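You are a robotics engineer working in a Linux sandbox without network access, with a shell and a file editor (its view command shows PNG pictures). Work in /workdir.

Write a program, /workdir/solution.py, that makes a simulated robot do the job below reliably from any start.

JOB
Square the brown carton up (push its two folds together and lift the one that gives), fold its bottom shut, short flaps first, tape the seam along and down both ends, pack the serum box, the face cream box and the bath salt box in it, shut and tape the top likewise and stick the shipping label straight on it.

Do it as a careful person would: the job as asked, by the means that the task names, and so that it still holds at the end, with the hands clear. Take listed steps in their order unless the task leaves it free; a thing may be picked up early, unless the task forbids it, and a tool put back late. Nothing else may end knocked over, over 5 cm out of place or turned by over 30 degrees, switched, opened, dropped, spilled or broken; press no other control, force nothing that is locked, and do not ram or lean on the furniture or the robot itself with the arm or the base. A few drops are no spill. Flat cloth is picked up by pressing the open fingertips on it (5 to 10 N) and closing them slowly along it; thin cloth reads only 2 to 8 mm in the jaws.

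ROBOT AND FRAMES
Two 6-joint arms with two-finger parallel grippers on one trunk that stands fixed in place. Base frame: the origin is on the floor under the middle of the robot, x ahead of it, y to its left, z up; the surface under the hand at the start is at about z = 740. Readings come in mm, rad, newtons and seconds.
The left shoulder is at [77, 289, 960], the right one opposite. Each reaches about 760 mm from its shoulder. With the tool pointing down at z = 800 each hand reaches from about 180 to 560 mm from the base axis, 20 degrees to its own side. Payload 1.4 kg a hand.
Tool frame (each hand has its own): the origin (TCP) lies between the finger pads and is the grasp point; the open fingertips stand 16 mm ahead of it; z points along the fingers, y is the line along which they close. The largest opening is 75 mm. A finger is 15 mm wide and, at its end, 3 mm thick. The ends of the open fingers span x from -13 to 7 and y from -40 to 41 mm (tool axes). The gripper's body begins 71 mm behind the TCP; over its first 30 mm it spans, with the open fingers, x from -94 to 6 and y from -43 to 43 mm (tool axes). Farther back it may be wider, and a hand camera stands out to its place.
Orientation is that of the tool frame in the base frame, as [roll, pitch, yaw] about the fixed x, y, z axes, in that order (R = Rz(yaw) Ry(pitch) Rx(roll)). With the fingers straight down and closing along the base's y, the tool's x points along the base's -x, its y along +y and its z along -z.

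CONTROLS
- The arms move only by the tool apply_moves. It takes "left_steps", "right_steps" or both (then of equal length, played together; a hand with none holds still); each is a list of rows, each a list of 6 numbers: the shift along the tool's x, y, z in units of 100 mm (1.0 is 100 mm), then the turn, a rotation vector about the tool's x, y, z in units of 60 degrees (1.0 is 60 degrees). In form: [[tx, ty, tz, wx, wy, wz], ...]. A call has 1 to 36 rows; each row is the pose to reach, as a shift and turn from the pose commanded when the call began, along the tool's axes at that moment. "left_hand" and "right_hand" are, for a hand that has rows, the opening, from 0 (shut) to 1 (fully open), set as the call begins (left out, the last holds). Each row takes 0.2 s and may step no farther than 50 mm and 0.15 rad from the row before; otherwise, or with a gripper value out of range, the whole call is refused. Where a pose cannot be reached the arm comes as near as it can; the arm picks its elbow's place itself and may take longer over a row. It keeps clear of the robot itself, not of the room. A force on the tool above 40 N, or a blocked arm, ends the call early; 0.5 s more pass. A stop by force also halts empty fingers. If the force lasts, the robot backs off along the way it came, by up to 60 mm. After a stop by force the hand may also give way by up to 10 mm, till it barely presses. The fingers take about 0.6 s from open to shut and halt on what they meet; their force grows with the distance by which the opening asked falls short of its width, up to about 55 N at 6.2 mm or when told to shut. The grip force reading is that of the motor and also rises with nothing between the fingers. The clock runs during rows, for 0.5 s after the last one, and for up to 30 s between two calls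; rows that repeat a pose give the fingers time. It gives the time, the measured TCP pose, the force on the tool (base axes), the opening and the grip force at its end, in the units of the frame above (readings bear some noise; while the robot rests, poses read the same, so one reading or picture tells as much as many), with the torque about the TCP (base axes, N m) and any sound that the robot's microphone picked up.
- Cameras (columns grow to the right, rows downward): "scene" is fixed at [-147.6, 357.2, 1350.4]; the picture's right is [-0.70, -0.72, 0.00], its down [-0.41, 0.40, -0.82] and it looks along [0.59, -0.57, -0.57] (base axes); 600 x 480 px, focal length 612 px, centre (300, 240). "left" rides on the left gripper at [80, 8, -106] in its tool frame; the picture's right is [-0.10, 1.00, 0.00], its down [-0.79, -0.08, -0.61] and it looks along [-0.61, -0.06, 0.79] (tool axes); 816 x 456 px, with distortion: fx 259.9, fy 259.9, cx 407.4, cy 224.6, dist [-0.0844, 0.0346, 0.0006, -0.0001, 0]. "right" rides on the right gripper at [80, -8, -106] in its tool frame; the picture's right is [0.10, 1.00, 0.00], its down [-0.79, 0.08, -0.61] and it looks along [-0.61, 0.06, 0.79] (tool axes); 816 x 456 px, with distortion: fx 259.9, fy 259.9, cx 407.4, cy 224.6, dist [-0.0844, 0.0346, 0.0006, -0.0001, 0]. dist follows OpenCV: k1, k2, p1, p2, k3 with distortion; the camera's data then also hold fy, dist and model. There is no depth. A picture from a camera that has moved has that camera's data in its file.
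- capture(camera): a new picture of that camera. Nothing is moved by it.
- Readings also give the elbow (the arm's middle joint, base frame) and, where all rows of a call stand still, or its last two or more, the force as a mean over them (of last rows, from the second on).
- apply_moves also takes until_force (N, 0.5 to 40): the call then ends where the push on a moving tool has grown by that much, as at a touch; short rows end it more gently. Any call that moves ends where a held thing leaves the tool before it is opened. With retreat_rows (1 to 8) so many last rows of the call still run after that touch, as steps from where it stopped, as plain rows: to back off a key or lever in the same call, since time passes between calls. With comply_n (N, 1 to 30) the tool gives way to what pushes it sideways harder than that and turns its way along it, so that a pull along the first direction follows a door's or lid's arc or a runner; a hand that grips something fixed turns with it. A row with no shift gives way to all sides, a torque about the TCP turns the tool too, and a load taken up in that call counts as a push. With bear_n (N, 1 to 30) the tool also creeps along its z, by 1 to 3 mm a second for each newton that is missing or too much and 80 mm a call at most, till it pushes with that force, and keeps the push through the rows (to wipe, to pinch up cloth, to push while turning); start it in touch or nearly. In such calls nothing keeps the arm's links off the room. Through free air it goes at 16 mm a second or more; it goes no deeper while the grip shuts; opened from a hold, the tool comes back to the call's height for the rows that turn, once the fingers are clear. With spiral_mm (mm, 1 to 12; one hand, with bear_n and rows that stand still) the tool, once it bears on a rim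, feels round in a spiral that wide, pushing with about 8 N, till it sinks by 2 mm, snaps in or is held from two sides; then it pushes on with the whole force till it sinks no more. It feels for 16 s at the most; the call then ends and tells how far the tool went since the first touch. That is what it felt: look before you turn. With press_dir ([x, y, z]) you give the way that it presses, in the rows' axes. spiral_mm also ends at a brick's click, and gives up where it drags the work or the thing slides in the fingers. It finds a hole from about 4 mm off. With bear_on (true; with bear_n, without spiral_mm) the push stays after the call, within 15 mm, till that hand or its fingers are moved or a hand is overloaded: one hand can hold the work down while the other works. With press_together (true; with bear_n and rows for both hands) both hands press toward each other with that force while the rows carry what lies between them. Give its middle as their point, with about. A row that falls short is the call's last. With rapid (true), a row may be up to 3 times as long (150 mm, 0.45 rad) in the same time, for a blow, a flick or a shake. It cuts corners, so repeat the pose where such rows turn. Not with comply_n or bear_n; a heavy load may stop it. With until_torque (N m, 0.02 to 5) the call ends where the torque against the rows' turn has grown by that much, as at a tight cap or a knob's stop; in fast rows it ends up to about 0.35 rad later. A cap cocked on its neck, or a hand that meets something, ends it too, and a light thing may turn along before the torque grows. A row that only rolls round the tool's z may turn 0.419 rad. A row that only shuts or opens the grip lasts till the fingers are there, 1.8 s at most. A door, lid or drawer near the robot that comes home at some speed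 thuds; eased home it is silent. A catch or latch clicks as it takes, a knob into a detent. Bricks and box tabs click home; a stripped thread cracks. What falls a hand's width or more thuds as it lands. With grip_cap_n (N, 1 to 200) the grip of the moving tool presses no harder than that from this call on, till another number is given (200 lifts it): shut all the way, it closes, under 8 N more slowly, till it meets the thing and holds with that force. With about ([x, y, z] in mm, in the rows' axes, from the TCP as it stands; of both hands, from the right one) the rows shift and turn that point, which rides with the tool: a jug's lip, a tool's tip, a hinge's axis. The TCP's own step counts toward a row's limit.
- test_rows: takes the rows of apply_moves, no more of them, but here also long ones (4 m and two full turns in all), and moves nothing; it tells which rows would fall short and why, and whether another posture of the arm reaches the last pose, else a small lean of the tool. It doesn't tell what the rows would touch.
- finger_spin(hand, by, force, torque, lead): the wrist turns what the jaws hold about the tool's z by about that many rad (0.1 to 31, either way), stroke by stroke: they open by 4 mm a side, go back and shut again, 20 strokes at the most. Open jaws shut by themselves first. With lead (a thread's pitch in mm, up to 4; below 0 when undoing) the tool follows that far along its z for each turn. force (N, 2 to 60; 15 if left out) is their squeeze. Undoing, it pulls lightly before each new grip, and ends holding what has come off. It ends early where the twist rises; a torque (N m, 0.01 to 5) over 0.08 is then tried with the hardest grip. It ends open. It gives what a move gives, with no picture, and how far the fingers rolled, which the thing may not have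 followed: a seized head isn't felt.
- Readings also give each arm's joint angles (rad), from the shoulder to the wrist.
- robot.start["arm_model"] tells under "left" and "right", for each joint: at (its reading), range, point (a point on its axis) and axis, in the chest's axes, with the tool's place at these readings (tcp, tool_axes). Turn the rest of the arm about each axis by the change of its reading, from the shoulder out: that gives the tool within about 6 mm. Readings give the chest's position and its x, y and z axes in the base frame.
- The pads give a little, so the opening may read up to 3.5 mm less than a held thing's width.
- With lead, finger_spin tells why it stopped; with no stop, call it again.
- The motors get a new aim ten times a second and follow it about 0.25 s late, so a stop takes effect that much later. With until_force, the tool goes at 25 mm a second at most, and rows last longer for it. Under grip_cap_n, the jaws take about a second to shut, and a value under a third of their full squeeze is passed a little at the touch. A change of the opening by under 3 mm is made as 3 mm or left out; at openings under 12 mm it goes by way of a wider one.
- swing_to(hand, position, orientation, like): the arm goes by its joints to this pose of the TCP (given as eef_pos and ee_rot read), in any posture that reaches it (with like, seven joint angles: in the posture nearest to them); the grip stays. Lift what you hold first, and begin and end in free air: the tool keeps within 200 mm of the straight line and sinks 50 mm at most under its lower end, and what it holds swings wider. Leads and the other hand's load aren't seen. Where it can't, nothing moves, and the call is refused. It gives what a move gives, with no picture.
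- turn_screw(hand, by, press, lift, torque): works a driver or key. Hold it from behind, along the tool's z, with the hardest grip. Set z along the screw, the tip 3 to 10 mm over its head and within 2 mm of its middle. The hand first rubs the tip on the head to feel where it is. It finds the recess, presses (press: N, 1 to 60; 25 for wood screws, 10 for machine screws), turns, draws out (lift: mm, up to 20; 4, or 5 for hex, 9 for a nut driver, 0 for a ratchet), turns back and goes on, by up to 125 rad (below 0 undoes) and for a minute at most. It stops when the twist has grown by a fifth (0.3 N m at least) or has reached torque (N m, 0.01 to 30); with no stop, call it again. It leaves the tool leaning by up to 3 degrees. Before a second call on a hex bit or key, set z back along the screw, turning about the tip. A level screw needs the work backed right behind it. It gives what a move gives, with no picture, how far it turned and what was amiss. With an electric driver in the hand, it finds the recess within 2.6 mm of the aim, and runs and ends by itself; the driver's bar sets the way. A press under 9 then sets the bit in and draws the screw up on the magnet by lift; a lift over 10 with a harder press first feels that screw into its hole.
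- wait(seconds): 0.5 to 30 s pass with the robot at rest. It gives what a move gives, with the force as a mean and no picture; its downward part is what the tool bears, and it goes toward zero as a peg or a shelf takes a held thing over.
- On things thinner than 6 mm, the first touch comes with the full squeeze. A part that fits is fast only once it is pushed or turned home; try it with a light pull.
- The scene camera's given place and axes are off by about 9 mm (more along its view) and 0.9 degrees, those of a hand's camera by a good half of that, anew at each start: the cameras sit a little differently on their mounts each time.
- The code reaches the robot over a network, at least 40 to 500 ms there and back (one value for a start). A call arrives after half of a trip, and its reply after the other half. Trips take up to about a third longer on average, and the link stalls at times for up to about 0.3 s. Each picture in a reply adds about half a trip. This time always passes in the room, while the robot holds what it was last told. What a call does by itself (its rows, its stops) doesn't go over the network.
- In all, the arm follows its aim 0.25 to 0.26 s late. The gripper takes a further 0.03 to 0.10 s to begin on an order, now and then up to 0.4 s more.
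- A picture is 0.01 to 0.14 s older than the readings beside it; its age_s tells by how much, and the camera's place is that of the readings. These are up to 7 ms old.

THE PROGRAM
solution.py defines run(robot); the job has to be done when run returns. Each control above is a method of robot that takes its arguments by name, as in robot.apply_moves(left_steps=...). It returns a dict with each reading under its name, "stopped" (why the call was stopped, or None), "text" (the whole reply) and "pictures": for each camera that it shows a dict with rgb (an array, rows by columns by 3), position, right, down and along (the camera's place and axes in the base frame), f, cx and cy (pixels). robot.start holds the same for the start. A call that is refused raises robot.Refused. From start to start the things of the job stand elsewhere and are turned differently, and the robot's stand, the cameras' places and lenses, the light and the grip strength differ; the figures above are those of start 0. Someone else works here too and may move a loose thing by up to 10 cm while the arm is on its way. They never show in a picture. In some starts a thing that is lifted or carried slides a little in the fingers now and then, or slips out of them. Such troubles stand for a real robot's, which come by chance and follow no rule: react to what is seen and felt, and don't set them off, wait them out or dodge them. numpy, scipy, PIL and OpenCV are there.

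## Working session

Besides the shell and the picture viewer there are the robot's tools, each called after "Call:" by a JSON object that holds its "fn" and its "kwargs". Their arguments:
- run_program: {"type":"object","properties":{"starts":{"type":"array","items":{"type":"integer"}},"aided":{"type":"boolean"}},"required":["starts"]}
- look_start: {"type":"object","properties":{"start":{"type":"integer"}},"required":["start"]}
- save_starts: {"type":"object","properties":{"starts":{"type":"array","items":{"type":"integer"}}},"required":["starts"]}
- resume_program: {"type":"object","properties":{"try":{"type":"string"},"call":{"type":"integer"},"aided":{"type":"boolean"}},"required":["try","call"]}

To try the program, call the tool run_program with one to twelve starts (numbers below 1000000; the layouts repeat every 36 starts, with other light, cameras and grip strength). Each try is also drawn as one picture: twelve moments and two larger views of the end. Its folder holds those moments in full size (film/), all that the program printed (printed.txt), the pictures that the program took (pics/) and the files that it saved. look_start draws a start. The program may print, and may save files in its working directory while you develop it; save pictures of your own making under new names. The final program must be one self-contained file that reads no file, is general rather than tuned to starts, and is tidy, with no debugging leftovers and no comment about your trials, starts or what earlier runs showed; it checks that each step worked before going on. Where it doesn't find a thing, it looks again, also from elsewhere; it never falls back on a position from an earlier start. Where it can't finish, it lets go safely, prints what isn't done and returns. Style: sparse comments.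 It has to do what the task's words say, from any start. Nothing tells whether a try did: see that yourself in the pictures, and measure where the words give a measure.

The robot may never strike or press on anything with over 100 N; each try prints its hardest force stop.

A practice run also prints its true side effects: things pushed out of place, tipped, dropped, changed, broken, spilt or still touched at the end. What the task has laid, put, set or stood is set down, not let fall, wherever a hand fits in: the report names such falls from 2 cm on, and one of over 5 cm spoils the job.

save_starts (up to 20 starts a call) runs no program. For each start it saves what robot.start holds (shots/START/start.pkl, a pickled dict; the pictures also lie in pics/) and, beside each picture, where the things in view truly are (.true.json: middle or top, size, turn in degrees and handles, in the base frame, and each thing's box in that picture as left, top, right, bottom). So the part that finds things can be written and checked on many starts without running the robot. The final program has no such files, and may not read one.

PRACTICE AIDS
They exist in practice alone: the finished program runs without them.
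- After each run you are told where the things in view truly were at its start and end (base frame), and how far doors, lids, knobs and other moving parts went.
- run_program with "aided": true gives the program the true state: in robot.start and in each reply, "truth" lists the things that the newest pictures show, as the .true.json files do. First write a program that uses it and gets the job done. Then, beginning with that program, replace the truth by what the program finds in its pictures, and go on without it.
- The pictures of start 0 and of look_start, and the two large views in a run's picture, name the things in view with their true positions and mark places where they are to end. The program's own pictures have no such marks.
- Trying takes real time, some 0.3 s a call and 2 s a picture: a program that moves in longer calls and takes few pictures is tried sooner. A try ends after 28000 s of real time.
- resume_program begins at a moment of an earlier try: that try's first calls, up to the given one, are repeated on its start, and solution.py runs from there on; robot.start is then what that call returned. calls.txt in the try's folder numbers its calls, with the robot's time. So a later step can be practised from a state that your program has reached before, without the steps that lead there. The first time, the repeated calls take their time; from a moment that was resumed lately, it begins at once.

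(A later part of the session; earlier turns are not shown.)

```bash
cd /workdir; cat lib/h_square.py lib/i_label.py lib/j_job.py
```

```text
from g_pack import *


# ---------------------------------------------------------------- squaring the carton up

FLAT_BALLS = ground_balls(-110, 260, -126, 126)
RISING_ANGLES = np.array([0.0, 30, 60, 99])
# The fold's angle and the push on it, along and down. Past upright, only the push down keeps the carton from sliding.
CREASING = np.array([[80, 3.2, 1.5], [90, 2.8, 4], [99, 1.9, 7.5], [108, 1, 7], [117, 0.3, 6.5], [126, 0, 6], [136, 0, 6.5]])
OVER = np.array([14.0, 0, 56])


def backing_poses():
    """The left fingertips on the table at the near fold, in the flat carton's frame."""
    tilt, pitch, twist = grid_of((32, 40), (0, 12), (-15, 0, 15)).T
    R = rot(Z, twist) @ rot(X, pitch) @ rot(Y, -tilt) @ frame(-Z, -Y)
    return touching(np.array([[-134.0, 0, 35], [-112, 0, 0]]), Z, R[:, None]), -0.01 * (tilt + pitch + np.abs(twist))


FOLD_TURNS = grid_of((0, 12, 24, 34), (-12, 0, 12))
AT_FOLD = (rot(Z, FOLD_TURNS[:, 1]) @ rot(X, FOLD_TURNS[:, 0]))[:, None] @ frame(-Z, -Y)


def lifting_poses(angles):
    """The shut right fingertips at the far fold as it rises."""
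    a = np.radians(angles)
    tips = np.c_[112 + 150 * np.cos(a) + np.interp(angles, [0, 15], [0, 3]), 0 * a, np.maximum(150 * np.sin(a) - 2.5, 2)]
    return touching(tips, Z, np.broadcast_to(AT_FOLD, (len(AT_FOLD), len(a), 3, 3)))


def straddling_poses(angles):
    """The open right hand astride that fold, one finger behind it and one on top."""
    a, R = np.radians(angles), rot(Y, 18) @ AT_FOLD
    behind = np.c_[114 + 150 * np.cos(a) - 23 / np.tan(np.maximum(a, 1.25)), 0 * a, 150 * np.sin(a) - 19]
    outer = np.sign(R[..., :1, 1]) * R[..., 1]
    return touching(behind - 37.5 * outer, Z, np.broadcast_to(R, (len(R), len(a), 3, 3)))


def between(a, b, steps):
    """Places of the flat carton on its way from a to each of b, turning about its middle."""
    a, b = (np.r_["-1", p[..., :2] + 75 * heading(p[..., 2])[..., :2], p[..., 2:]] for p in (a, b))
    P = a + np.linspace(0, 1, steps)[:, None] * (b - a)[..., None, :]
    return P - 75 * heading(P[..., 2])


class Squarer(Packer):
    def square_ways(self, places, *but):
        ways = []
        rising = np.concatenate([lifting_poses(RISING_ANGLES), shifted(straddling_poses(np.array([26.0, 80, 136])), np.outer([1, 0, 0], OVER))], 1)
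        for arm, (local, bonus) in ((self.left, backing_poses()), (self.right, (rising, -0.01 * np.abs(FOLD_TURNS).sum(1)))):
            T = (placed(places)[..., None, None, :, :] @ local).reshape(-1, local.shape[1], 4, 4)
            w = Ways(arm, T, 0.0, len(T))
            w.bonus, w.size = bonus[w.index % len(local)], len(local)
            ways.append(w.clear("room", self.things("flat carton", *but), 20, slice(2)))
        return ways

    def flat_margins(self, P, *but):
        """How well the carton can be squared up at each of these places."""
        support = np.minimum(P[:, 0] - 85, np.minimum(P[:, 0] - 135 * heading(P[:, 2])[:, 0], P[:, 0] + 200 * heading(P[:, 2])[:, 0]) - 10)
        room = clearance(moved_balls(placed(P), ground_balls(-175, 100, -126, 126, 55)), self.things("flat carton", *but))
        return np.min([w.by_group(len(P), w.size) for w in self.square_ways(P, *but)] + [1 + (support - self.edge) / 30, room / 15], 0)

    def tip_margin(self, p, *but):
        return self.tip_ways(p, ON_FLAPS, "flat carton", *but).margin() + 0.2

    def flat_place(self):
        """The best place for squaring the carton up and tipping it, and its margin."""
        now, best = self.places["flat carton"], np.array([480.0, -240, -82])
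        for steps in (grid_of(range(-50, 51, 25), range(-125, 151, 25), range(-16, 17, 8)), grid_of(*[range(-16, 17, 8)] * 2, range(-6, 7, 3))):
            P = np.r_[[now], best + steps]
            path = moved_balls(placed(between(now, P, 5)), FLAT_BALLS)
            gaps = clearance(path, self.things(*MOVABLE))
            margin = np.minimum(self.flat_margins(P, *SIZES), 1 + np.min(gaps - np.minimum(gaps[:, :1], 20), 1) / 18)
            in_the_way = sum(clearance(path, [outline(name, self.places[name])]).min(1) < 10 for name in SIZES)
            in_the_way += sum(np.linalg.norm(P[:, :2] - 170 * heading(P[:, 2])[:, :2] - self.places[name][:2], axis=1) < 105 for name in SIZES)
            cost = 0.03 * in_the_way + np.linalg.norm((P - now) * [1, 1, 2], axis=1) / 2000 + np.abs(P[:, 2] + 75) / 400
            cost[0] -= 0.15
            short = np.argsort(cost - np.minimum(margin, 1.05))[:40]
            margin[short] = np.minimum(margin[short], [self.tip_margin(p, *SIZES) for p in P[short]])
            i = short[np.argmin((cost - np.minimum(margin, 1.05))[short])]
            best = P[i]
        trace('flat', now, best, margin[i])  #D
        return best, margin[i]

    def drag_ways(self, hand, path, spots):
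        points = [(placed(path) @ np.r_[u, v, 11, 1])[:, :3] for u, v in spots]
        w = Ways(self.arms[hand], np.concatenate([fingertip_paths(p, np.tile(Z, (len(p), 1)), facing=0.6) for p in points]))
        w.bonus -= 0.8 * w.T[:, 0, 2, 2]
        return w.clear("room", self.things("flat carton"), 20).slope([outline("flat carton", p) for p in path], range(len(path)), 0.1)

    def drag(self, goal):
        """Slides the flat carton under the fingertips: with both hands, which turns it too, or else with the right."""
        now = self.places["flat carton"]
        path = between(now, goal, 4)
        ways = [self.drag_ways("left", path, [(-75, -25), (-75, 25), (-30, 0)]), self.drag_ways("right", path, [(225, 0), (170, 0)])]
        if min(w.margin() for w in ways) > 0.35:
            paths = dict(zip(HANDS, best_pair(*ways, (0, -1))))
        else:
            path = between(now, path[-1] + 75 * (heading(goal[2]) - heading(now[2])) + (now - goal) * Z, 4)
            paths = dict(right=self.drag_ways("right", path, [(75, 0)]).best())
        above = {"left": resting_pose("left"), **{h: shifted(T[0], 45 * Z) for h, T in paths.items()}}
        self.approach("flat carton", lambda: self.travel(self.around(), dict.fromkeys(paths, 0), **above), list(paths), 25)
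        self.go(mm=12, rows=3, **{h: [T[0], (T[0], -6 * Z)] for h, T in paths.items()})
        pull = {h: 2 * unit(T[-1][:3, 3] - T[0][:3, 3] + 1e-3) for h, T in paths.items()}
        self.go(mm=14, hold=2, **{h: [(K, pull[h] - 6 * Z) for K in T[1:-1]] + [(T[-1], -6 * Z)] for h, T in paths.items()})
        self.show('dragged')  #D
        self.places["flat carton"] = path[-1]
        self.go(rows=2, **{h: [T[-1], shifted(T[-1], 45 * Z)] for h, T in paths.items()})

    def arrange(self):
        """Makes room: the gun and the boxes go aside, and the flat carton to where both hands reach its folds."""
        self.leftmost = max(self.places[name][1] for name in SIZES)
        self.gun_home = self.places["gun"]
        self.move_gun(self.parking())
        self.choose_stand()
        (goal, margin), now = self.flat_place(), self.places["flat carton"]
        zone = lambda p, middle, half: (placed(p) @ pose([*middle, 0]), np.array([*half, 60.0]))
        zones = [zone(goal, (-160, 0), (88, 95)), zone(goal, (50, 0), (225, 140)), zone(self.stand, (0, 0), (150, 115)),
                 zone(self.lying_place(*MOVABLE), (0, -32), (150, 130))]
        self.clear_away(zones + [zone(p, (75, 0), (193, 134)) for p in between(now, goal, 5)[1:]])

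        def well_placed():
            p = self.places["flat carton"]
            return np.linalg.norm((p - goal) * [1, 1, 2]) < 9 or min(self.flat_margins(p[None])[0], self.tip_margin(p)) > min(0.7, 0.6 * margin)

        self.persist(lambda: self.drag(goal), lambda: self.locate("flat carton"), well_placed, 5)

    def crack(self, back, lifted, u):
        """Pushes the folds together in short shoves, ever harder, until the far one gives and rises along its arc."""
        fold = pose(self.right.at[:3, 3], lifted(0)[:3, :3])
        slip = (fold[:3, 3] - lifted(0)[:3, 3]) @ u * u
        backing = lambda force: (back, force * u - (4 + force / 8) * Z)
        shove = lambda force, lift: (shifted(fold, lift * Z), (0.5 + force * lift / 370) * Z - force * u)
        width = apart(self.left.at, self.right.at)[0]
        self.go(rows=2, left=[backing(8), backing(13)], right=[shove(8, 8), shove(13, 18)])
        for peak, rows in ((30, 2), (32, 3), (34, 3)):
            steps = [(0.75 * peak, 22), *[(peak, lift) for lift in np.linspace(27, 33, rows)], (12, 38)]
            self.go(mm=20, left=[backing(force) for force, _ in steps] + [backing(7), backing(7)],
                    right=[shove(*step) for step in steps] + [(shifted(lifted(a), slip), self.raising(a, u, 7)) for a in (24, 40)])
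            narrower = width - apart(self.left.at, self.right.at)[0]
            self.show(f'shove {peak} {narrower:.0f}')  #D
            if narrower > 48:
                raise Failed("the fingers slip off the fold")
            if narrower > 16:
                return slip
            self.go(rows=3, left=backing(13), right=shove(13, 18))
        self.go(rows=2, left=[backing(5)], right=[shove(5, 0), fold])
        raise Failed("the folds do not give")

    @staticmethod
    def raising(angle, u, force):
        return -force * unit(u * (220 + 150 * np.cos(np.radians(angle))) + 150 * np.sin(np.radians(angle)) * Z)

    def square(self):
        """Pushes the two folds together, lifts the far one and takes it past upright, since the creases spring back."""
        flat = self.carton is None
        place, first = (self.places["flat carton"], 0.0) if flat else (self.carton.state[:3], 90 - self.carton.shear)
        F, u = placed(place), heading(place[2])
        left, right = self.square_ways(place[None])
        above, back = left.best()
        right.best()
        lifted, astride = (lambda angle, poses=poses: F @ poses(np.array([angle], float))[right.index[0], 0] for poses in (lifting_poses, straddling_poses))
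        over = lambda: shifted(astride(max(first - 10, 12)), spun(F, OVER))
        near = dict(left=above, right=shifted(lifted(0), 24 * u + 35 * Z) if flat else over())
        go = lambda: self.travel(self.around(), dict(left=0, right=0 if flat else 75), **near)
        self.approach("flat carton", go, HANDS, 7) if flat else self.approach_carton(go, HANDS)
        self.go(mm=14, left=shifted(back, 8 * Z - 22 * u), right=shifted(near["right"], -27 * flat * Z))
        self.go(mm=4, left=[shifted(back, -22 * u), (shifted(back, -22 * u), -4 * Z)], right=shifted(near["right"], -35 * flat * Z))
        if flat:
            self.go(rows=4, hold=1, left=(back, 4 * u - 5 * Z), right=(lifted(0), -5 * u))
            self.show('touch')  #D
            back = pose(self.left.at[:3, 3], back[:3, :3])
            F, first = shifted(F, self.crack(back, lifted, u)), 36.0
            self.carton = Lying(np.r_[F[:2, 3], place[2]], ON_FLAPS)
            del self.places["flat carton"]
            self.go(left=(back, 2 * u - 4 * Z), right=[(lifted(a), self.raising(a, u, 3)) for a in (55, 70, 85, 99)] +
                    [shifted(lifted(a), 6 * u) for a in (85, 70, 55, 42)] + [shifted(lifted(first), 25 * u), over()])
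        self.go(rows=2, grips=dict(right=75), left=(back, 2 * u - 4 * Z), right=[over(), shifted(over(), -OVER[2] * Z)])
        self.show('astride')  #D
        keys = [(astride(angle), -along * u - down * Z) for angle, along, down in CREASING]
        self.go(mm=20, right=[(astride(a), self.raising(a, u, 2.5)) for a in np.arange(max(first - 8, 14), 75, 12)] + [k for k in keys[:3]])
        self.show('99')  #D
        self.go(left=[shifted(back, 10 * Z - 10 * u), shifted(back, 70 * Z - 55 * u), shifted(back, 150 * Z - 130 * u)])
        self.go(mm=14, right=keys[3:-1])
        self.go(mm=5, hold=1, right=keys[-1])
        self.show('136')  #D
        self.call("wait", seconds=self.creasing)
        self.creasing += 8
        self.go(mm=20, right=[(T, 0.6 * force) for T, force in keys[-2:2:-1]] + [astride(97), shifted(astride(92), 20 * u + 55 * Z)])

    def track_squared(self):
        c = self.carton
        if c is None:
            return self.locate("flat carton")
        views = self.sight(corners(*c.bulk()[0], 25))
        self.carton, share, _ = self.likeliest(views, [c, *c.variants()], 80, 15)
        if share < 0.4:
            self.places["flat carton"], self.carton = c.state[:3], None
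            if not self.spot("flat carton", views, 130, 30):
                self.carton = Lying(self.places.pop("flat carton"), ON_FLAPS)
                self.track()

    def square_up(self):
        self.arrange()
        self.creasing = 9.0
        self.persist(self.square, self.track_squared, lambda: self.carton and self.carton.shear < 4)
        self.stand_up()
from h_square import *


# ---------------------------------------------------------------- the label

# The fingers' way as (ahead, up): off the feeder from the label's free end, and down onto the flap from the carton's middle.
PEEL = np.array([(0, 1), (-10, 21), (-40, 51), (-100, 71)], float)
LAY = np.array([(-42, 97), (-42, 60), (-52, 37), (-57, 22), (-85, 18), (-120, 42)], float)
LABEL_BESIDE = 37.0
LABEL_GRASPS = grid_of((22, 16), (-45, -30, -15, 0, 15, 30, 45), (1, -1))


class Labeller(Squarer):
    def label_poses(self, start, way, keys):
        pitch, twist, flip = LABEL_GRASPS.T
        side = np.cross(Z, way)
        R = frame(rot(side, pitch) @ way, flip[:, None] * side) @ rot(Y, twist)
        return pose(start + keys[:, :1] * way + keys[:, 1:] * Z, R[:, None])

    def peel_poses(self):
        p = self.places["label"]
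        T = self.label_poses(put(placed(p), [-59, 0, 76]), heading(p[2]), PEEL)
        return np.concatenate([T[:, :1] @ pose([0, 0, -50]), T], 1)

    def lay_label(self):
        """Peels the label off its feeder and lays it along the far flap, its hanging end first."""
        c = self.carton
        lay = self.label_poses(c.point(0, LABEL_BESIDE), c.u, LAY)
        w = Ways(self.left, np.concatenate([self.peel_poses(), lay], 1), 26)
        w.bonus = np.abs(LABEL_GRASPS[w.index]) @ [0.03, -0.008, 0]
        w.clear("room", TOP + c.bulk(), 12, slice(5)).clear("things", self.things("label"), 12, slice(5)).best()
        lay, peel = lay[w.index[0]], lambda: self.peel_poses()[w.index[0]]
        self.approach("label", lambda: self.reach("left", peel()[0], 26), ["left"], 16)
        self.go(mm=12, hold=1, left=[peel()[0], peel()[1]])
        self.grip("left", 200, 3)
        self.show('label pinched')  #D
        self.go(mm=8, left=list(peel()[2:]))
        self.left.hold(np.array([[x, 0, z, 30.0] for x in (-20, 20) for z in (50, 100)]))
        try:
            self.go(left=shifted(self.left.goal, 50 * Z))
            self.travel(self.around(), left=lay[0])
            self.go(mm=8, hold=1, left=list(lay[1:4]))
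            self.show('label down')  #D
        finally:
            self.left.release()
        self.go(grips=dict(left=14), hold=2)
        self.go(mm=8, left=list(lay[4:]))

    def find_label(self):
        """The label's place on the carton, if it lies there."""
        c, shape = self.carton, label_shape(ON_BOTTOM - TABLE + 2, 0.0)
        views = self.sight(corners(*c.bulk()[0], 0), rise=70)
        plain = [v.filtered("plain") for v in views]
        p, score = search(plain, shape, np.r_[c.point(0, LABEL_BESIDE)[:2], c.yaw], 70, 45, 1)[0]
        p, share, _ = fit(plain, shape.model, p, shape.spread)
        trace('label on carton', (p[:2] - c.centre) @ np.c_[c.u, c.v][:2], p[2] - c.yaw, share, score)  #D
        self.label_place = p if share > 0.3 and score > 0.5 else None

    def press_label(self):
        points = put(placed(self.label_place, ON_BOTTOM + 2), [[x, 0, 0] for x in (42, 0, -42)])
        ways = [Ways(arm, fingertip_paths(points, np.tile(Z, (3, 1)), facing=0.7)) for arm in self.arms.values()]
        for w in ways:
            w.bonus = -w.T[:, 0, 2, 2]
            w.slope([self.carton.bulk()[0]] * 3, range(3)).clear("room", self.room(), 25)
        w = max(ways, key=lambda w: w.score()[0])
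        hand, keys = w.arm.hand, w.best()
        self.reach(hand, shifted(keys[0], 30 * Z), 0)
        for T in keys:
            self.go(mm=12, rows=2, **{hand: [shifted(T, 18 * Z), T, (T, -7 * Z), (T, -7 * Z), T, shifted(T, 18 * Z)]})

    def label(self):
        def review():
            self.find_label()
            if self.label_place is None:
                self.locate("label")

        self.label_place = None
        self.persist(self.lay_label, review, lambda: self.label_place is not None, 3)
        self.persist(self.press_label, self.find_label)
from i_label import *


# ---------------------------------------------------------------- the job

class Job(Labeller):
    carried = None

    def pack_all(self):
        for name in PACKED:
            self.pack(name)

    def steps(self):
        return [("finding the things", self.survey),
                ("squaring the carton up", self.square_up),
                ("folding its bottom shut", self.fold_flaps),
                ("taping its bottom", self.tape),
                ("turning it upright", self.turn_over),
                ("packing the boxes", self.pack_all),
                ("folding its top shut", self.fold_flaps),
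                ("taping its top", self.tape),
                ("sticking the label on", self.label)]

    def tidy_up(self):
        """Sets down what the hands hold, puts the gun back and takes the hands away."""
        chores = [("setting the box down", lambda: self.carried and self.box_check(self.carried[1])),
                  ("laying the tape gun down", lambda: len(self.right.held) and (self.back_off(), self.drop_check())),
                  ("putting the tape gun back", lambda: hasattr(self, "gun_home") and self.return_gun()),
                  ("clearing the hands", lambda: self.travel(self.around(), **{h: resting_pose(h) for h in HANDS}))]
        return [name for name, chore in chores if not self.works(name, chore)]

    def works(self, name, step):
        try:
            trace('=====', name)  #D
            step()
            return True
        except (Failed, self.robot.Refused) as why:
            print(f"{name} failed: {why}")
            return False

    def run(self):
        steps = self.steps()
        while steps and self.works(*steps[0]):
            steps.pop(0)
        if steps:
            self.works("letting go", self.withdraw)
        undone = [name for name, _ in steps] + self.tidy_up()
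        print("not done: " + ", ".join(undone) if undone else "done")


def run(robot):
    Job(robot).run()
```

```bash
cd /workdir; cat lib/dev.py; cat w/lq.sh w/dryall.sh w/ed.py w/stub.py
```

```text
"""Development-only helpers: logging, truth comparison, dry runs."""
import sys, pickle, time, os, zlib
sys.path.insert(0,'/workdir/w')
from j_job import *
np.set_printoptions(precision=1,suppress=True,linewidth=200)
TRUE={"flat carton":("brown carton",0),"gun":("red tape gun",0),"label":("shipping label",90),**{n:(n,0) for n in SIZES}}
R1=lambda x: np.round(np.asarray(x,float),1).tolist()
R0=lambda x: np.round(np.asarray(x,float)).astype(int).tolist()
class Dev(Job):
    fallback=True; n=0; t=0; G=np.eye(4); truth={}; nview=0
    def __init__(s,robot):
        super().__init__(robot); s.all_truth={t['name']:t for t in robot.start.get('truth',[])}; s.t0=time.time()
    def logged(s,step=None):
        out,sys.stdout=sys.stdout,open('log.txt','w',buffering=1)
        try: (step or s.run)()
        except BaseException:
            import traceback; print(traceback.format_exc())
        finally: sys.stdout=out
        L=[l for l in open('log.txt').read().split('\n') if any(k in l for k in ('failed','RETRY','MOVED','AGAIN','done','Error'))]
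        print(f'calls {s.n} t {s.t} truth used',open('log.txt').read().count('TRUTH USED'),*[l.strip()[:70] for l in L[-5:]],sep=' | ')
    def resume(s,state):
        s.__dict__.update(pickle.load(open('/workdir/runs/'+state+'.pkl','rb'))); s.n=int(state.split('state')[1])
        s.robot.start['pictures']=pickle.load(open('/workdir/shots/%d/start.pkl'%(int(re.search(r'start(\d+)',state)[1])%36),'rb'))['pictures']
        for a in s.arms.values(): a.__dict__.setdefault('gripping',False)
        return s
    def call(s,name,**args):
        r=super().call(name,**args); s.n+=1; s.t=r.get('t',s.t)
        if r.get('truth'): s.truth={**s.truth,**{t['name']:t for t in r['truth']}}; s.all_truth.update(s.truth)
        extra=[l for l in r['text'].split('\n') if l and not l.startswith(('left_','right_','chest','t:','stops so far','stopped')) and 'allow a turn' not in l and name!='capture']
        extra=[e for e in extra if not e.startswith('heard: rip')]
        if r['stopped'] or extra: print('   #',s.n,r['stopped'] or '',*[e[:160] for e in extra],flush=True)
        return r
    def works(s,name,step):
        print(f'[{s.n}] t={s.t} real={time.time()-s.t0:.0f} cpu={time.process_time():.0f}',end=''); s.save(); return super().works(name,step)
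    def save(s):
        if not isinstance(s,Dry): pickle.dump({k:v for k,v in s.__dict__.items() if k not in('robot',)},open(f'state{s.n}.pkl','wb'))
    def look(s,*hands):
        s.truth={}; return super().look(*hands)
    def log(s,kind,views,**more):
        V=[]
        for v in views:
            d=copy.copy(v.__dict__); d['png']=cv2.imencode('.png',d.pop('rgb'))[1]; d.pop('log'); d.pop('free'); V.append(d)
        pickle.dump(dict(kind=kind,views=V,truth=s.truth,G=s.G,things=s.things(),places=s.places,carton=s.carton,**more),open(f'log{s.n}_{kind}.pkl','wb')); s.save()
    def true_place(s,name,truth=None):
        n,d=TRUE[name]; t=(truth or s.truth).get(n)
        if t: return np.r_[put(s.G,t['centre'])[:2],t['yaw']+d+bearing(s.G[:,0])]
    def surveyed(s,found,views):
        N=[n for n in found if s.true_place(n,s.all_truth) is not None and n!='gun' and is_sure(n,*found[n][1:])]
        if len(N)>1:
            A=np.array([s.true_place(n,s.all_truth)[:2] for n in N]); B=np.array([found[n][0][:2] for n in N]); a,b=A-A.mean(0),B-B.mean(0)
            th=np.degrees(np.arctan2((a[:,0]*b[:,1]-a[:,1]*b[:,0]).sum(),(a*b).sum()))
            s.G=pose(np.r_[B.mean(0),0],rot(Z,th))@pose(np.r_[-A.mean(0),0]); print('    gauge',R0(B.mean(0)-A.mean(0)),R1(th),'edge',s.edge)
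        for n,f in found.items():
            t=s.true_place(n,s.all_truth); print('   ',n,R0(f[0]),None if t is None else R1(np.r_[(f[0]-t)[:2],wrap(f[0][2]-t[2],SHAPES[n].period)]),np.round(f[1:],2).tolist())
        s.truth=s.all_truth; s.log('survey',views,edge=s.edge,clutter=s.clutter)
    def spotted(s,name,views,span,turn,p,marks,close=False):
        t=s.true_place(name); s.log('spot',views,name=name,span=span,turn=turn,p=p,marks=marks,true=t); e=None
        if t is not None: e=np.r_[(p-t)[:2],wrap(p[2]-t[2],SHAPES[name].period)]
        print(f'[{s.n}] spot',name,span,R0(p),'err',None if e is None else R0(e),np.round(marks,2).tolist(),flush=True)
        if s.fallback and not close and e is not None and (np.abs(e*[1,1,2]).max()>14 or not is_sure(name,*marks)) and np.abs(t-s.places[name])[:2].max()<span:
            print('    TRUTH USED'); return p-e,(1,99,1)
        return p,marks
    def true_carton(s,c=None):
        c=c or s.carton; T=s.truth; end='bottom' if c.rim>900 else 'top'
        fl={k:T.get(f'brown carton {k} {end} flap') for k in('left','right','front','back')}; fl={k:t for k,t in fl.items() if t}
        lg=[k for k in('front','back') if k in fl]; sh=[k for k in('left','right') if k in fl]
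        if not lg or not sh or len(lg)+len(sh)<3: return None
        piv={k:put(s.G,t['pivot']) for k,t in fl.items()}; ax={k:spun(s.G,t['axis']) for k,t in fl.items()}
        mid=np.mean([piv[k] for k in (lg if len(lg)==2 else sh)],0)
        u=unit(piv['left']-piv['right']) if len(sh)==2 else unit(ax[lg[0]]); u=u*np.sign(u@c.u); yaw=bearing(u); v=heading(yaw+90)
        lying=abs(ax[sh[0]][2])>.3; up=Z if lying else v
        w=unit(piv['front']-piv['back']) if len(lg)==2 else unit(ax[sh[0]]); w=w*np.sign(w@up); shear=np.degrees(np.arcsin(w@u))
        ang=dict(c.angle)
        for k in sh: ang['R' if (piv[k]-mid)@u>0 else 'L']=fl[k]['now']
        for k in lg: ang['B' if (piv[k]-mid)@up>0 else 'F']=fl[k]['now']
        if lying!=isinstance(c,Lying): print('    TRUE lying',lying); return None
        if lying: mid=mid+(50.5 if len(lg)==2 else 46.5)*v-76.7*w
        elif abs(mid[2]-c.rim)>12: print('    TRUE rim',mid[2]); return None
        return np.r_[mid[:2],yaw,shear,[ang[k] for k in 'LRFB']]
    def tracked(s,views,span,turn,fits):
        c,share,count=max(fits,key=lambda f:f[1]); p=c.state; t=s.true_carton(c); k=c
        for k in [f[0] for f in fits if t is None and type(f[0])!=type(c)][:1]: t=s.true_carton(k)
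        s.log('track',views,span=span,turn=turn,p=p,marks=(share,count),true=t,found=c,kind_true=k)
        print(f'[{s.n}] t={s.t} track',type(c).__name__,R0(p),'err',None if t is None else R0(p-t),round(share,2),count,len(fits),flush=True)
        if s.fallback and t is not None and (np.abs((p-t)*[1,1,2,2,.6,.6,.7,.7]).max()>14 or k is not c):
            print('    TRUTH USED'); return k.at(t),1,99
        return c,share,count
    def tape_seen(s,views,seam,ends):
        print(f'[{s.n}] TAPE',np.round([seam,*ends],2).tolist(),flush=True); s.log('tape',views,p=s.carton.state,true=None)
    def confirmed(s,views,p,share,count):
        t=s.true_carton(); s.log('confirm',views,p=p,marks=(share,count),true=t)
        print(f'[{s.n}] confirm',R0((p-s.carton.state)[:3]),round(share,2),count,'true',None if t is None else R0((t-s.carton.state)[:3]),flush=True)
    def show(s,tag=''):
        o=f'[{s.n}] t={s.t} {tag}'
        for h,a in s.arms.items():
            o+=f' | {h[0]} p={R0(a.at[:3,3])} e={R0(a.at[:3,3]-a.goal[:3,3])}/{np.degrees(apart(a.at,a.goal)[1]):.0f} W={R0(a.exerted())} o={a.opening}'
        print(o.replace(', ',','),flush=True)
    def roller(s,tag):
        c=s.carton; d=put(s.right.at,s.right.lever)-c.point(0,0); G=s.right.at@inv(s.grasp)
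        print(f'[{s.n}] {tag} roller',round(d@c.u),round(d@c.v),round(d[2]),'beta',round(np.degrees(np.arctan2(-G[2,0],G[:3,0]@c.u))),'skew',round(np.degrees(np.arcsin(G[:3,2]@c.u))),round(np.degrees(np.arcsin(G[2,2]))),'F',R0(s.right.exerted()@np.c_[c.u,c.v,Z]),flush=True)
class Stub:
    class Refused(Exception): pass
    def __init__(s): s.start=pickle.load(open('/workdir/shots/19/start.pkl','rb'))
class Dry(Dev):
    """no robot: the arms arrive where they're told and the things stay as believed"""
    quiet=True
    def call(s,name,**args):
        s.n+=1
        if name=='apply_moves':
            k=max(len(v) for kk,v in args.items() if kk.endswith('_steps')); s.t=round(s.t+k*.2+.9,1)
            for a in s.arms.values():
                a.q=a.aim; a.opening=a.width
            if s.right.width==0 and s.fake: s.right.opening=s.fake
            if s.left.width==0 and s.fake: s.left.opening=s.fake
        return {'stopped':None,'text':'heard: rip, snap','pictures':{}}
    fake=0
    def pick(s,hand,name,grasp): s.fake=SIZES[name][1]; super().pick(hand,name,grasp); s.fake=0
    def take_gun(s,*g): s.fake=22; super().take_gun(*g); s.fake=0
    def look(s,*hands): s.t+=.5*len(hands); s.nview+=len(hands); return []
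    def spot(s,*a,**k): return True
    def glimpse(s,n,*h): s.look(*h); return True
    def track(s,*o,**k): s.sight(corners(*s.carton.bulk()[0],22),**k)
    def check_tape(s): s.track(rise=50,swings=(0,100)); s.taped=True; d=(s.right.goal@s.right.mount)[:3,3]-s.carton.point(0,0); print('    eye',R0([d@s.carton.u,d@s.carton.v,d[2]]))
    def track_squared(s): s.track()
    def approach_carton(s,go,hands): go(); s.look(*hands)
    def find_label(s): s.sight(corners(*s.carton.bulk()[0],0),rise=70); s.label_place=np.r_[s.carton.point(0,37)[:2],s.carton.yaw]
    def show(s,tag=''): pass
    def roller(s,tag): pass
    def survey(s):
        D=pickle.load(open(f'/workdir/w/layout{s.layout}.pkl','rb')); s.places=dict(D['T']); s.edge=D['edge']; s.clutter=D['cl']
        s.places['label'][2]=wrap(s.places['label'][2],180)
        s.travel(UNSEEN,**{h:fk(h,SURVEY[-1]) for h in HANDS})
    def curve(s,*a,**k):
        Q,short=super().curve(*a,**k)
        if short>8: print('    CURVE short',round(float(short)),sys._getframe(2).f_code.co_name,sys._getframe(3).f_code.co_name,sys._getframe(4).f_code.co_name)
        return Q,short
if __name__=='__main__':
    for k in sys.argv[1:]:
        print('######## layout',k); j=Dry(Stub()); j.layout=k; j.run(); print('views',j.nview,'calls',j.n,'t',j.t)
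# lq.sh RUN FROM TO : compact log between call numbers
python - "$@" <<'P'
import sys,re
run,a,b=sys.argv[1],int(sys.argv[2]),int(sys.argv[3]); w=int(sys.argv[4]) if len(sys.argv)>4 else 150; n=0
for l in open(f'/workdir/runs/{run}/log.txt'):
    m=re.match(r'\[(\d+)\]| *# (\d+)',l)
    if m: n=int(m[1] or m[2])
    if not a<=n<=b or re.search(r'othe[0-9-]',l) or 'real=' in l and '=====' not in l: continue
    l=re.sub(r' t=[0-9.]+| real=\d+ cpu=\d+|; the commanded pose is now the measured one| \| l p=\[(29\d|30\d),3[78]\d,9[78]\d\][^|]*| \| r p=\[(29\d|30\d),-3[78]\d,9[78]\d\][^|]*','',l.rstrip().replace(', ',','))
    print(re.sub(' +',' ',l)[:w])
P
cd /workdir; for k in ${@:-0 1 3 4 6 9 11 17 22 23 30 32}; do python lib/dev.py $k; done > w/dryA.txt 2>&1; grep -E "layout|RETRY|failed|CURVE|flat |views|Error" w/dryA.txt | cut -c1-120 | tr '\n' ' ' | sed 's/######## /\n/g; s/, /,/g; s/  */ /g; s/\.0//g'; echo
def sub(f,a,b):
    f='/workdir/lib/'+f; s=open(f).read(); assert s.count(a)==1,(f,a,s.count(a)); open(f,'w').write(s.replace(a,b))
def between(f,a,b,new):
    f='/workdir/lib/'+f; s=open(f).read(); i=s.index(a); j=s.index(b,i) if b else len(s); open(f,'w').write(s[:i]+new+s[j:])
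import sys; sys.path.insert(0,'/workdir/lib')
from dev import *
def run(robot):
    Dev(robot).logged()
```

```bash
cd /workdir; for s in 11 14 32; do echo "### $s"; grep -nE "=====|RETRY|failed|MOVED|AGAIN|not done" runs/089_start$s/log.txt | cut -c1-140 | head -50; done
```

```text
### 11
1:[0] t=0 real=0 cpu=1    ===== finding the things
9:[28] t=35.2 real=189 cpu=29    ===== squaring the carton up
47:    RETRY stopped in row 2 (right hand): the force on the tool passed its limit at 40 N (the readings are from after the stop); the comma
51:[93] t=209.8 real=675 cpu=37    ===== folding its bottom shut
100:    RETRY it did not work in several tries
188:[296] t=650.1 real=1823 cpu=85    ===== taping its bottom
205:    RETRY the tape is not cut
223:    RETRY stopped in row 6 (left hand): the arm was blocked; the commanded pose is now the measured one
245:    RETRY the tape is not cut
251:[392] t=874.1 real=2460 cpu=92    ===== turning it upright
271:[415] t=919.8 real=2578 cpu=97    ===== packing the boxes
308:    RETRY the face cream box does not go down
335:[519] t=1153.3 real=3268 cpu=112    ===== folding its top shut
374:[581] t=1281.4 real=3728 cpu=120    ===== taping its top
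382:    RETRY the flaps do not go down
460:taping its top failed: it did not work in several tries
461:[707] t=1564.8 real=4831 cpu=131    ===== letting go
462:[709] t=1568.6 real=4835 cpu=131    ===== setting the box down
463:[709] t=1568.6 real=4835 cpu=131    ===== laying the tape gun down
464:[709] t=1568.6 real=4835 cpu=131    ===== putting the tape gun back
469:[720] t=1585.1 real=4865 cpu=131    ===== clearing the hands
470:not done: taping its top, sticking the label on
### 14
1:[0] t=0 real=0 cpu=1    ===== finding the things
9:[28] t=37.4 real=247 cpu=35    ===== squaring the carton up
30:    RETRY stopped in row 5 (left hand): the force on the tool passed its limit at 40 N (the readings are from after the stop); the comman
39:    RETRY stopped in row 6 (left hand): the force on the tool passed its limit at 40 N (the readings are from after the stop); the comman
62:[112] t=249.9 real=838 cpu=47    ===== folding its bottom shut
111:    RETRY it did not work in several tries
163:    RETRY it did not work in several tries
194:[311] t=703.4 real=1937 cpu=81    ===== taping its bottom
227:    RETRY the tape does not take
242:    RETRY the tape does not take
248:[391] t=895.0 real=2486 cpu=88    ===== turning it upright
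265:[411] t=943.0 real=2635 cpu=92    ===== packing the boxes
274:    RETRY a pose is out of reach
302:    RETRY the face cream box does not go down
312:    RETRY the face cream box does not go down
322:    RETRY the face cream box does not go down
346:    MOVED the serum box has moved
355:    RETRY a pose is out of reach
360:    AGAIN a pose is out of reach
365:packing the boxes failed: a pose is out of reach
366:[561] t=1278.6 real=3827 cpu=113    ===== letting go
368:[565] t=1283.1 real=3839 cpu=113    ===== setting the box down
369:[565] t=1283.1 real=3839 cpu=113    ===== laying the tape gun down
370:[565] t=1283.1 real=3839 cpu=113    ===== putting the tape gun back
377:[579] t=1309.4 real=3914 cpu=114    ===== clearing the hands
378:not done: packing the boxes, folding its top shut, taping its top, sticking the label on
### 32
1:[0] t=0 real=0 cpu=1    ===== finding the things
9:[28] t=30.6 real=216 cpu=31    ===== squaring the carton up
53:[97] t=190.8 real=694 cpu=40    ===== folding its bottom shut
113:[194] t=401.0 real=1274 cpu=54    ===== taping its bottom
121:    RETRY stopped in row 3 (left hand): the arm was blocked (hand on something outside); the commanded pose is now the measured one
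134:    RETRY stopped in row 3 (left hand): the arm was blocked (hand on something outside); the commanded pose is now the measured one
153:    RETRY stopped in row 6 (left hand): the arm was blocked (hand on something outside); the commanded pose is now the measured one
184:taping its bottom failed: it did not work in several tries
185:[306] t=619.0 real=1919 cpu=66    ===== letting go
186:[308] t=622.3 real=1924 cpu=66    ===== setting the box down
187:[308] t=622.3 real=1924 cpu=66    ===== laying the tape gun down
188:[308] t=622.3 real=1924 cpu=66    ===== putting the tape gun back
193:[319] t=639.3 real=1960 cpu=66    ===== clearing the hands
194:not done: taping its bottom, turning it upright, packing the boxes, folding its top shut, taping its top, sticking the label on
```

```bash
cd /workdir; bash w/lq.sh 089_start11 415 720 170
```

```text
[415] track Carton [459,-214,-47,-3,0,-1,1,-1] err [3,2,0,0,0,-1,0,-2] 0.62 134 1
[415] ===== packing the boxes
 pair 59 l:reac4.5,trun8.0,slop1.0,cart1.0,room3.1 r:reac1.8,trun5.4,slop1.3,cart2.4,room5.6
[419] confirm [0,-1,0] 0.65 69 true [-3,-2,0]
[420] spread | l p=[507,-151,920] e=[1,-2,6]/1 W=[0,0,-1] o=0.0 | r p=[407,-262,896] e=[-1,1,-1]/0 W=[0,0,0] o=0.0
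[424] track Carton [456,-215,-47,-2,1,-1,-6,-15] err [1,0,0,0,1,-1,0,-3] 0.67 127 1
 pair 68 l:reac1.3,trun7.3,slop0.9,cart2.1,room3.4 r:reac3.1,trun8.0,slop2.3,cart2.1,room5.3
[427] confirm [2,2,-1] 0.74 70 true [-1,0,0]
[428] spread | l p=[386,-123,913] e=[-1,1,0]/0 W=[0,0,0] o=0.0 | r p=[527,-287,898] e=[10,0,8]/3 W=[-1,0,0] o=0.0
[432] track Carton [466,-182,-32,-3,-7,-13,-5,-15] err [0,-1,0,-1,1,-3,1,-3] 0.67 139 1
 way right r:reac2.1,trun6.9,cart2.8,room5.3
[434] confirm [-1,-1,1] 0.63 37 true [0,1,0]
[437] shifted| r p=[399,-261,888] e=[-2,-1,-3]/0 W=[0,0,1] o=3.0
[442] track Carton [458,-200,-47,-3,-8,-10,-5,-14] err [2,2,0,0,0,0,0,-2] 0.61 121 1
 pack bath salt box r:reac3.2,trun2.2,room1.0,into1.1 r:reac2.0,trun8.0,cart-0.3
 pack bath salt box r:reac3.2,trun2.2,room1.0,into1.1 r:reac2.0,trun8.0,cart-0.3
[444] spot bath salt box 50 [292,-67,210] err [-2,-4,0] [0.93,18.0,0.82]
[446] grip| r p=[296,-64,766] e=[-1,1,-3]/0 W=[0,0,2] o=49.5
[450] down| r p=[477,-182,780] e=[-8,-1,-4]/1 W=[1,0,-2] o=49.5
[455] track Carton [460,-199,-47,-3,-8,-11,-5,-15] err [4,2,0,-1,0,-1,0,-2] 0.63 105 1
 pack face cream box r:reac-0.6,trun7.2,room2.2,into0.8 r:reac0.6,trun8.0,cart-0.0
 way left l:reac3.3,trun3.0,room2.1,pick2.0
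 restow face cream box left [292.0,-65.0,240.0]
[457] spot face cream box 50 [434,101,-2] err [3,3,0] [0.96,16.0,0.86]
[459] grip | l p=[437,99,778] e=[3,-1,0]/0 W=[0,0,1] o=54.8
[463] down | l p=[289,-62,778] e=[-3,3,0]/1 W=[0,-1,-3] o=54.8
 pack face cream box r:reac2.6,trun3.6,room2.2,into1.3 r:reac0.9,trun8.0,cart0.0
[467] spot face cream box 50 [288,-64,240] err [-2,-3,0] [0.93,16.0,0.98]
[469] grip| r p=[287,-64,775] e=[-2,0,-3]/0 W=[0,0,2] o=54.8
[473] down| r p=[446,-211,809] e=[-5,-4,24]/1 W=[1,2,-13] o=55.0
 RETRY the face cream box does not go down
[480] down | l p=[283,380,1043] e=[-2,0,1]/0 W=[0,0,-1] o=74.5 | r p=[287,-64,775] e=[-1,-1,-3]/0 W=[0,0,0] o=55.0
[485] track Carton [455,-203,-47,-2,-9,-11,-1,-19] err [0,-2,0,0,-1,-1,4,-7] 0.57 145 1
 pair 44 l:reac1.9,trun8.0,slop1.1,cart2.2,room3.6 r:reac1.8,trun5.3,slop1.3,cart2.4,room5.6
[488] confirm [0,1,2] 0.6 88 true [0,2,0]
[489] spread | l p=[501,-141,917] e=[0,0,0]/0 W=[0,0,0] o=0.0 | r p=[404,-254,896] e=[-1,-1,-1]/0 W=[0,0,0] o=0.0
[493] track Carton [451,-208,-49,-2,-7,-12,-6,-16] err [1,0,0,0,1,-2,1,-3] 0.69 129 1
 pack face cream box r:reac2.6,trun3.5,room2.2,into1.3 r:reac1.0,trun8.0,cart0.1
 pack face cream box r:reac2.6,trun3.5,room2.2,into1.3 r:reac1.0,trun8.0,cart0.1
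[495] spot face cream box 50 [287,-64,240] err [-3,-4,1] [0.92,16.0,0.98]
[497] grip| r p=[286,-65,774] e=[-1,-1,-4]/0 W=[0,0,2] o=55.2
[501] down| r p=[438,-219,793] e=[-4,-3,8]/0 W=[0,1,-6] o=55.0
[506] track Carton [456,-204,-49,-3,-7,-13,-6,-15] err [4,3,0,0,1,-3,0,-2] 0.5 145 1
 pack serum box r:reac3.4,trun4.7,room1.8,into1.3 r:reac1.3,trun7.6,cart1.2
 pack serum box r:reac3.4,trun4.7,room1.8,into1.3 r:reac1.3,trun7.6,cart1.2
[508] spot serum box 50 [320,63,74] err [-2,-3,0] [0.95,18.0,0.78]
[510] grip| r p=[315,44,775] e=[1,3,0]/0 W=[0,0,0] o=37.8
[514] down| r p=[429,-225,817] e=[-5,-1,-6]/1 W=[0,0,1] o=37.8
[519] track Carton [455,-205,-49,-3,-7,-14,-6,-15] err [3,2,0,0,1,-4,0,-2] 0.48 143 1
[519] ===== folding its top shut
 pair 128 l:reac1.5,trun3.1,flap1.8,room1.9 r:reac1.2,trun8.0,flap1.7,room1.8
[522] confirm [-4,-3,0] 0.5 123 true [-3,-2,0]
[523] in | l p=[361,-149,819] e=[3,-4,6]/1 W=[0,0,-3] o=75.0 | r p=[497,-314,816] e=[-4,0,3]/1 W=[0,0,-3] o=75.0
[524] pinched | l p=[357,-145,816] e=[0,1,2]/1 W=[1,-1,-3] o=15.5 | r p=[500,-315,815] e=[-1,-1,1]/0 W=[0,0,-3] o=17.5
[530] track Carton [453,-206,-49,-2,88,87,-7,-15] err [0,1,0,0,-2,-1,0,-3] 0.6 167 1
 way left l:reac0.8,trun0.9,flap1.2,room2.6
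[532] confirm [-1,-4,-1] 0.69 23 true [0,-1,0]
[534] flap held | l p=[453,-65,902] e=[0,0,0]/0 W=[0,0,0] o=2.5
 # 535 left hand out of reach,approached as far as the arm can: row 18 (row 18: the arm would meet the robot's body; short by 3.0 mm and 0.052 rad)
[537] creased | l p=[400,-110,871] e=[0,0,0]/0 W=[0,0,-1] o=2.5
[543] track Carton [458,-204,-48,-2,91,89,-7,34] err [6,3,0,1,2,1,-1,1] 0.57 150 1
 way left l:reac0.8,trun1.0,flap1.1,room2.6
[545] confirm [-3,3,1] 0.78 33 true [-6,-3,0]
[547] flap held | l p=[421,-97,891] e=[1,0,-3]/0 W=[-3,2,1] o=2.5
 # 548 left hand out of reach,approached as far as the arm can: row 11 (row 11: the arm would meet the robot's body; short by 6.0 mm and 0.122 rad)
[550] creased | l p=[403,-111,869] e=[0,0,0]/0 W=[0,0,-1] o=2.5
[556] track Carton [454,-207,-50,-3,92,90,-6,35] err [3,0,0,0,2,1,0,0] 0.59 152 1
 way left l:reac1.0,trun0.9,flap0.9,room2.6
[558] confirm [-3,1,-1] 0.66 33 true [-3,0,0]
[560] flap held | l p=[417,-99,892] e=[1,0,-1]/0 W=[-2,1,1] o=2.5
 # 561 left hand out of reach,approached as far as the arm can: row 10 (row 10: the arm would meet the robot's body; short by 5.0 mm and 0.105 rad)
[563] creased | l p=[402,-112,869] e=[0,0,0]/0 W=[0,0,-1] o=2.5
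[569] track Carton [451,-208,-50,-3,92,90,-6,36] err [3,-1,-1,0,3,2,0,0] 0.58 150 1
 way left l:reac0.6,trun1.8,flap0.7,room2.6
[571] confirm [3,6,2] 0.73 26 true [-3,1,1]
[573] flap held | l p=[325,-184,902] e=[1,1,-2]/0 W=[-1,1,1] o=2.8
[575] creased | l p=[373,-141,846] e=[-3,0,-3]/1 W=[0,0,-11] o=2.8
[581] track Carton [451,-207,-50,-2,83,88,43,38] err [2,0,0,0,-6,-1,-3,1] 0.56 169 1
[581] ===== taping its top
[583] spot gun 50 [333,-713,14] err [7,-4,1] [0.63,31.0,0.39]
[585] gun gripped| r p=[281,-746,764] e=[-2,-3,2]/0 W=[1,0,-1] o=21.8
 way left l:reac1.2,trun6.3,arm5.8,gun3.0,room4.2
 way left l:reac2.3,trun8.0,slop1.5,arm0.8,gun0.8,room0.6
[588] confirm [2,-1,0] 0.64 66 true [-2,0,0]
[589] halfway | l p=[390,-160,881] e=[-13,-11,4]/2 W=[1,1,-8] o=74.5 | r p=[283,-741,842] e=[-1,1,0]/1 W=[0,0,0] o=21.8
[590] held | l p=[389,-155,881] e=[-14,-6,20]/4 W=[4,-2,-19] o=28.0 | r p=[283,-741,842] e=[-1,1,0]/1 W=[0,0,0] o=21.8
 RETRY the flaps do not go down
[601] track Carton [457,-197,-54,-3,89,89,48,39] err [3,1,0,0,0,1,0,0] 0.56 171 1
[601] TAPE [0.0,0.0,0.0]
 way right r:reac3.8,trun7.6,cart0.5,room3.9
[603] confirm [-3,0,1] 0.66 37 true [-3,-1,0]
[606] shifted| r p=[490,-176,878] e=[-4,-3,-2]/1 W=[1,1,0] o=3.0
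[611] track Carton [458,-208,-47,-2,91,90,48,38] err [4,0,0,0,2,1,0,0] 0.54 156 1
[613] spot gun 50 [336,-713,14] err [6,-6,0] [0.68,39.0,0.44]
[615] gun gripped| r p=[285,-744,764] e=[-2,-2,2]/0 W=[1,0,-1] o=21.8
 way left l:reac4.1,trun6.0,arm8.0,gun3.7,room4.1
 way left l:reac2.6,trun8.0,slop1.5,arm1.4,gun1.0,room1.5
[618] confirm [-1,2,0] 0.74 59 true [-4,0,0]
[619] halfway | l p=[405,-150,878] e=[-1,1,2]/1 W=[0,-1,-8] o=75.0 | r p=[287,-741,840] e=[0,1,-2]/1 W=[0,0,0] o=21.8
[620] held | l p=[403,-148,857] e=[-2,4,-2]/1 W=[0,-1,-13] o=26.5 | r p=[287,-741,840] e=[0,1,-2]/1 W=[0,0,0] o=21.8
[622] roller 157 3 -73 beta 85 skew 0 0 F [0,0,1]
[623] heard: rip roller 120 3 -63 beta 86 skew 0 0 F [-5,0,0]
[624] heard: rip,snap,rip roller 120 4 -17 beta 85 skew 0 -1 F [-5,0,0]
[625] heard: rip,rip roller 46 0 15 beta 87 skew 0 0 F [-1,0,-8]
[628] beside | l p=[471,-120,851] e=[-1,3,-5]/1 W=[0,-1,-11] o=0.0 | r p=[510,-254,1056] e=[2,-2,0]/1 W=[-1,1,-8] o=21.8
[630] heard: rip,rip,rip,rip roller -140 0 -14 beta 37 skew 0 0 F [-1,-1,1]
[631] heard: rip roller -127 -4 -12 beta 36 skew -1 0 F [6,1,-1]
[632] heard: rip,snap,rip roller -127 -2 -78 beta 37 skew 0 0 F [6,0,-1]
 # 633 heard: snap
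[633] heard: snap roller -172 1 28 beta 60 skew 0 0 F [0,0,0]
[640] spot gun 50 [339,-711,14] err [5,-7,0] [0.69,39.0,0.43]
[643] track Sealed [456,-209,-47,0,90,90,90,90] err [2,0,0,2,0,0,0,0] 0.67 128 1
[643] TAPE [0.81,0.33,0.67]
[645] spot gun 50 [342,-710,14] err [7,-5,0] [0.65,38.0,0.42]
[647] gun gripped| r p=[290,-740,764] e=[-2,-1,2]/1 W=[1,0,0] o=21.8
 way left l:reac4.1,trun5.9,arm8.0,gun3.7,room4.1
 way left l:reac2.7,trun8.0,slop1.5,arm1.5,gun1.1,room1.5
[650] confirm [2,2,0] 0.79 39 true [-2,0,0]
[651] halfway | l p=[390,-142,861] e=[-13,11,-15]/4 W=[1,-1,-6] o=74.2 | r p=[294,-739,840] e=[1,1,-2]/1 W=[0,0,0] o=21.8
[652] held | l p=[389,-142,857] e=[-14,10,-3]/4 W=[3,-3,-16] o=26.8 | r p=[293,-739,840] e=[1,1,-2]/1 W=[0,0,0] o=21.8
[654] roller 158 3 -69 beta 85 skew 0 0 F [0,0,0]
[655] heard: rip roller 122 3 -68 beta 86 skew 0 -1 F [-5,-1,0]
[656] heard: rip,snap,rip roller 122 4 -22 beta 85 skew 0 -1 F [-5,0,1]
[657] heard: rip roller 52 -1 12 beta 86 skew -1 0 F [-1,0,-8]
[660] beside | l p=[470,-121,851] e=[0,2,-5]/1 W=[0,0,-11] o=0.0 | r p=[509,-258,1055] e=[2,-4,2]/2 W=[0,1,-8] o=21.8
[662] heard: rip,rip,rip,rip,rip roller -139 0 -13 beta 37 skew 0 0 F [0,0,0]
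[663] heard: rip roller -124 -5 -12 beta 36 skew -1 1 F [5,1,-1]
[664] heard: rip,snap,rip roller -125 -1 -78 beta 37 skew 0 0 F [6,1,-1]
 # 665 heard: snap
[665] heard: snap roller -168 1 26 beta 60 skew 0 -1 F [0,-1,0]
[672] spot gun 50 [342,-709,14] err [6,-6,0] [0.67,39.0,0.44]
[675] track Sealed [458,-210,-47,0,90,90,90,90] err [2,-1,0,3,0,0,0,0] 0.65 128 1
[675] TAPE [0.83,0.83,0.67]
[677] spot gun 50 [343,-708,14] err [7,-5,0] [0.68,39.0,0.43]
[679] gun gripped| r p=[294,-740,765] e=[0,-2,3]/1 W=[1,0,-1] o=21.8
 way left l:reac4.1,trun5.9,arm8.0,gun3.7,room4.1
 way left l:reac2.7,trun8.0,slop1.5,arm1.5,gun1.1,room1.5
[682] confirm [4,1,0] 0.74 40 true [-2,1,0]
[683] halfway | l p=[393,-142,860] e=[-11,11,-16]/4 W=[1,-1,-6] o=74.8 | r p=[294,-738,840] e=[0,0,-2]/1 W=[0,0,0] o=21.8
[684] held | l p=[391,-144,856] e=[-13,9,-3]/4 W=[3,-3,-16] o=27.2 | r p=[295,-738,841] e=[0,0,-1]/1 W=[0,0,0] o=21.8
[686] roller 156 2 -75 beta 86 skew 0 0 F [0,-1,1]
[687] heard: rip roller 122 3 -61 beta 85 skew 1 -1 F [-5,-1,1]
 # 688 heard: snap,rip
[688] heard: snap,rip roller 122 4 -15 beta 85 skew 1 -1 F [-5,0,1]
[689] heard: rip roller 43 -6 12 beta 88 skew 0 1 F [-1,0,-7]
[692] beside | l p=[471,-122,850] e=[-1,2,-6]/0 W=[0,1,-12] o=0.0 | r p=[508,-258,1053] e=[-1,-2,-6]/1 W=[-1,0,-7] o=21.8
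[694] heard: rip,rip,rip,rip roller -137 1 -12 beta 37 skew 0 0 F [0,0,0]
[695] heard: rip roller -121 -7 -14 beta 35 skew -1 1 F [5,1,-1]
[696] heard: rip,snap,rip roller -122 -1 -80 beta 37 skew 0 0 F [5,0,-1]
 # 697 heard: snap
[697] heard: snap roller -166 2 26 beta 60 skew 0 -1 F [0,-1,0]
[704] spot gun 50 [342,-708,17] err [5,-6,0] [0.67,39.0,0.44]
[707] track Sealed [459,-208,-47,0,90,90,90,90] err [1,2,0,2,0,0,0,0] 0.65 128 1
[707] TAPE [0.81,0.5,1.0]
taping its top failed: it did not work in several tries
[707] ===== letting go
[709] ===== setting the box down
[709] ===== laying the tape gun down
[709] ===== putting the tape gun back
 way right r:reac1.0,trun8.0,room10.0
[711] spot gun 50 [344,-705,17] err [7,-4,0] [0.74,30.0,0.31]
[713] gun gripped| r p=[273,-744,761] e=[1,1,-1]/0 W=[-1,0,1] o=21.8
[720] spot gun 50 [510,-685,16] err [7,-5,0] [0.75,30.0,0.31]
[720] ===== clearing the hands
not done: taping its top,sticking the label on
```

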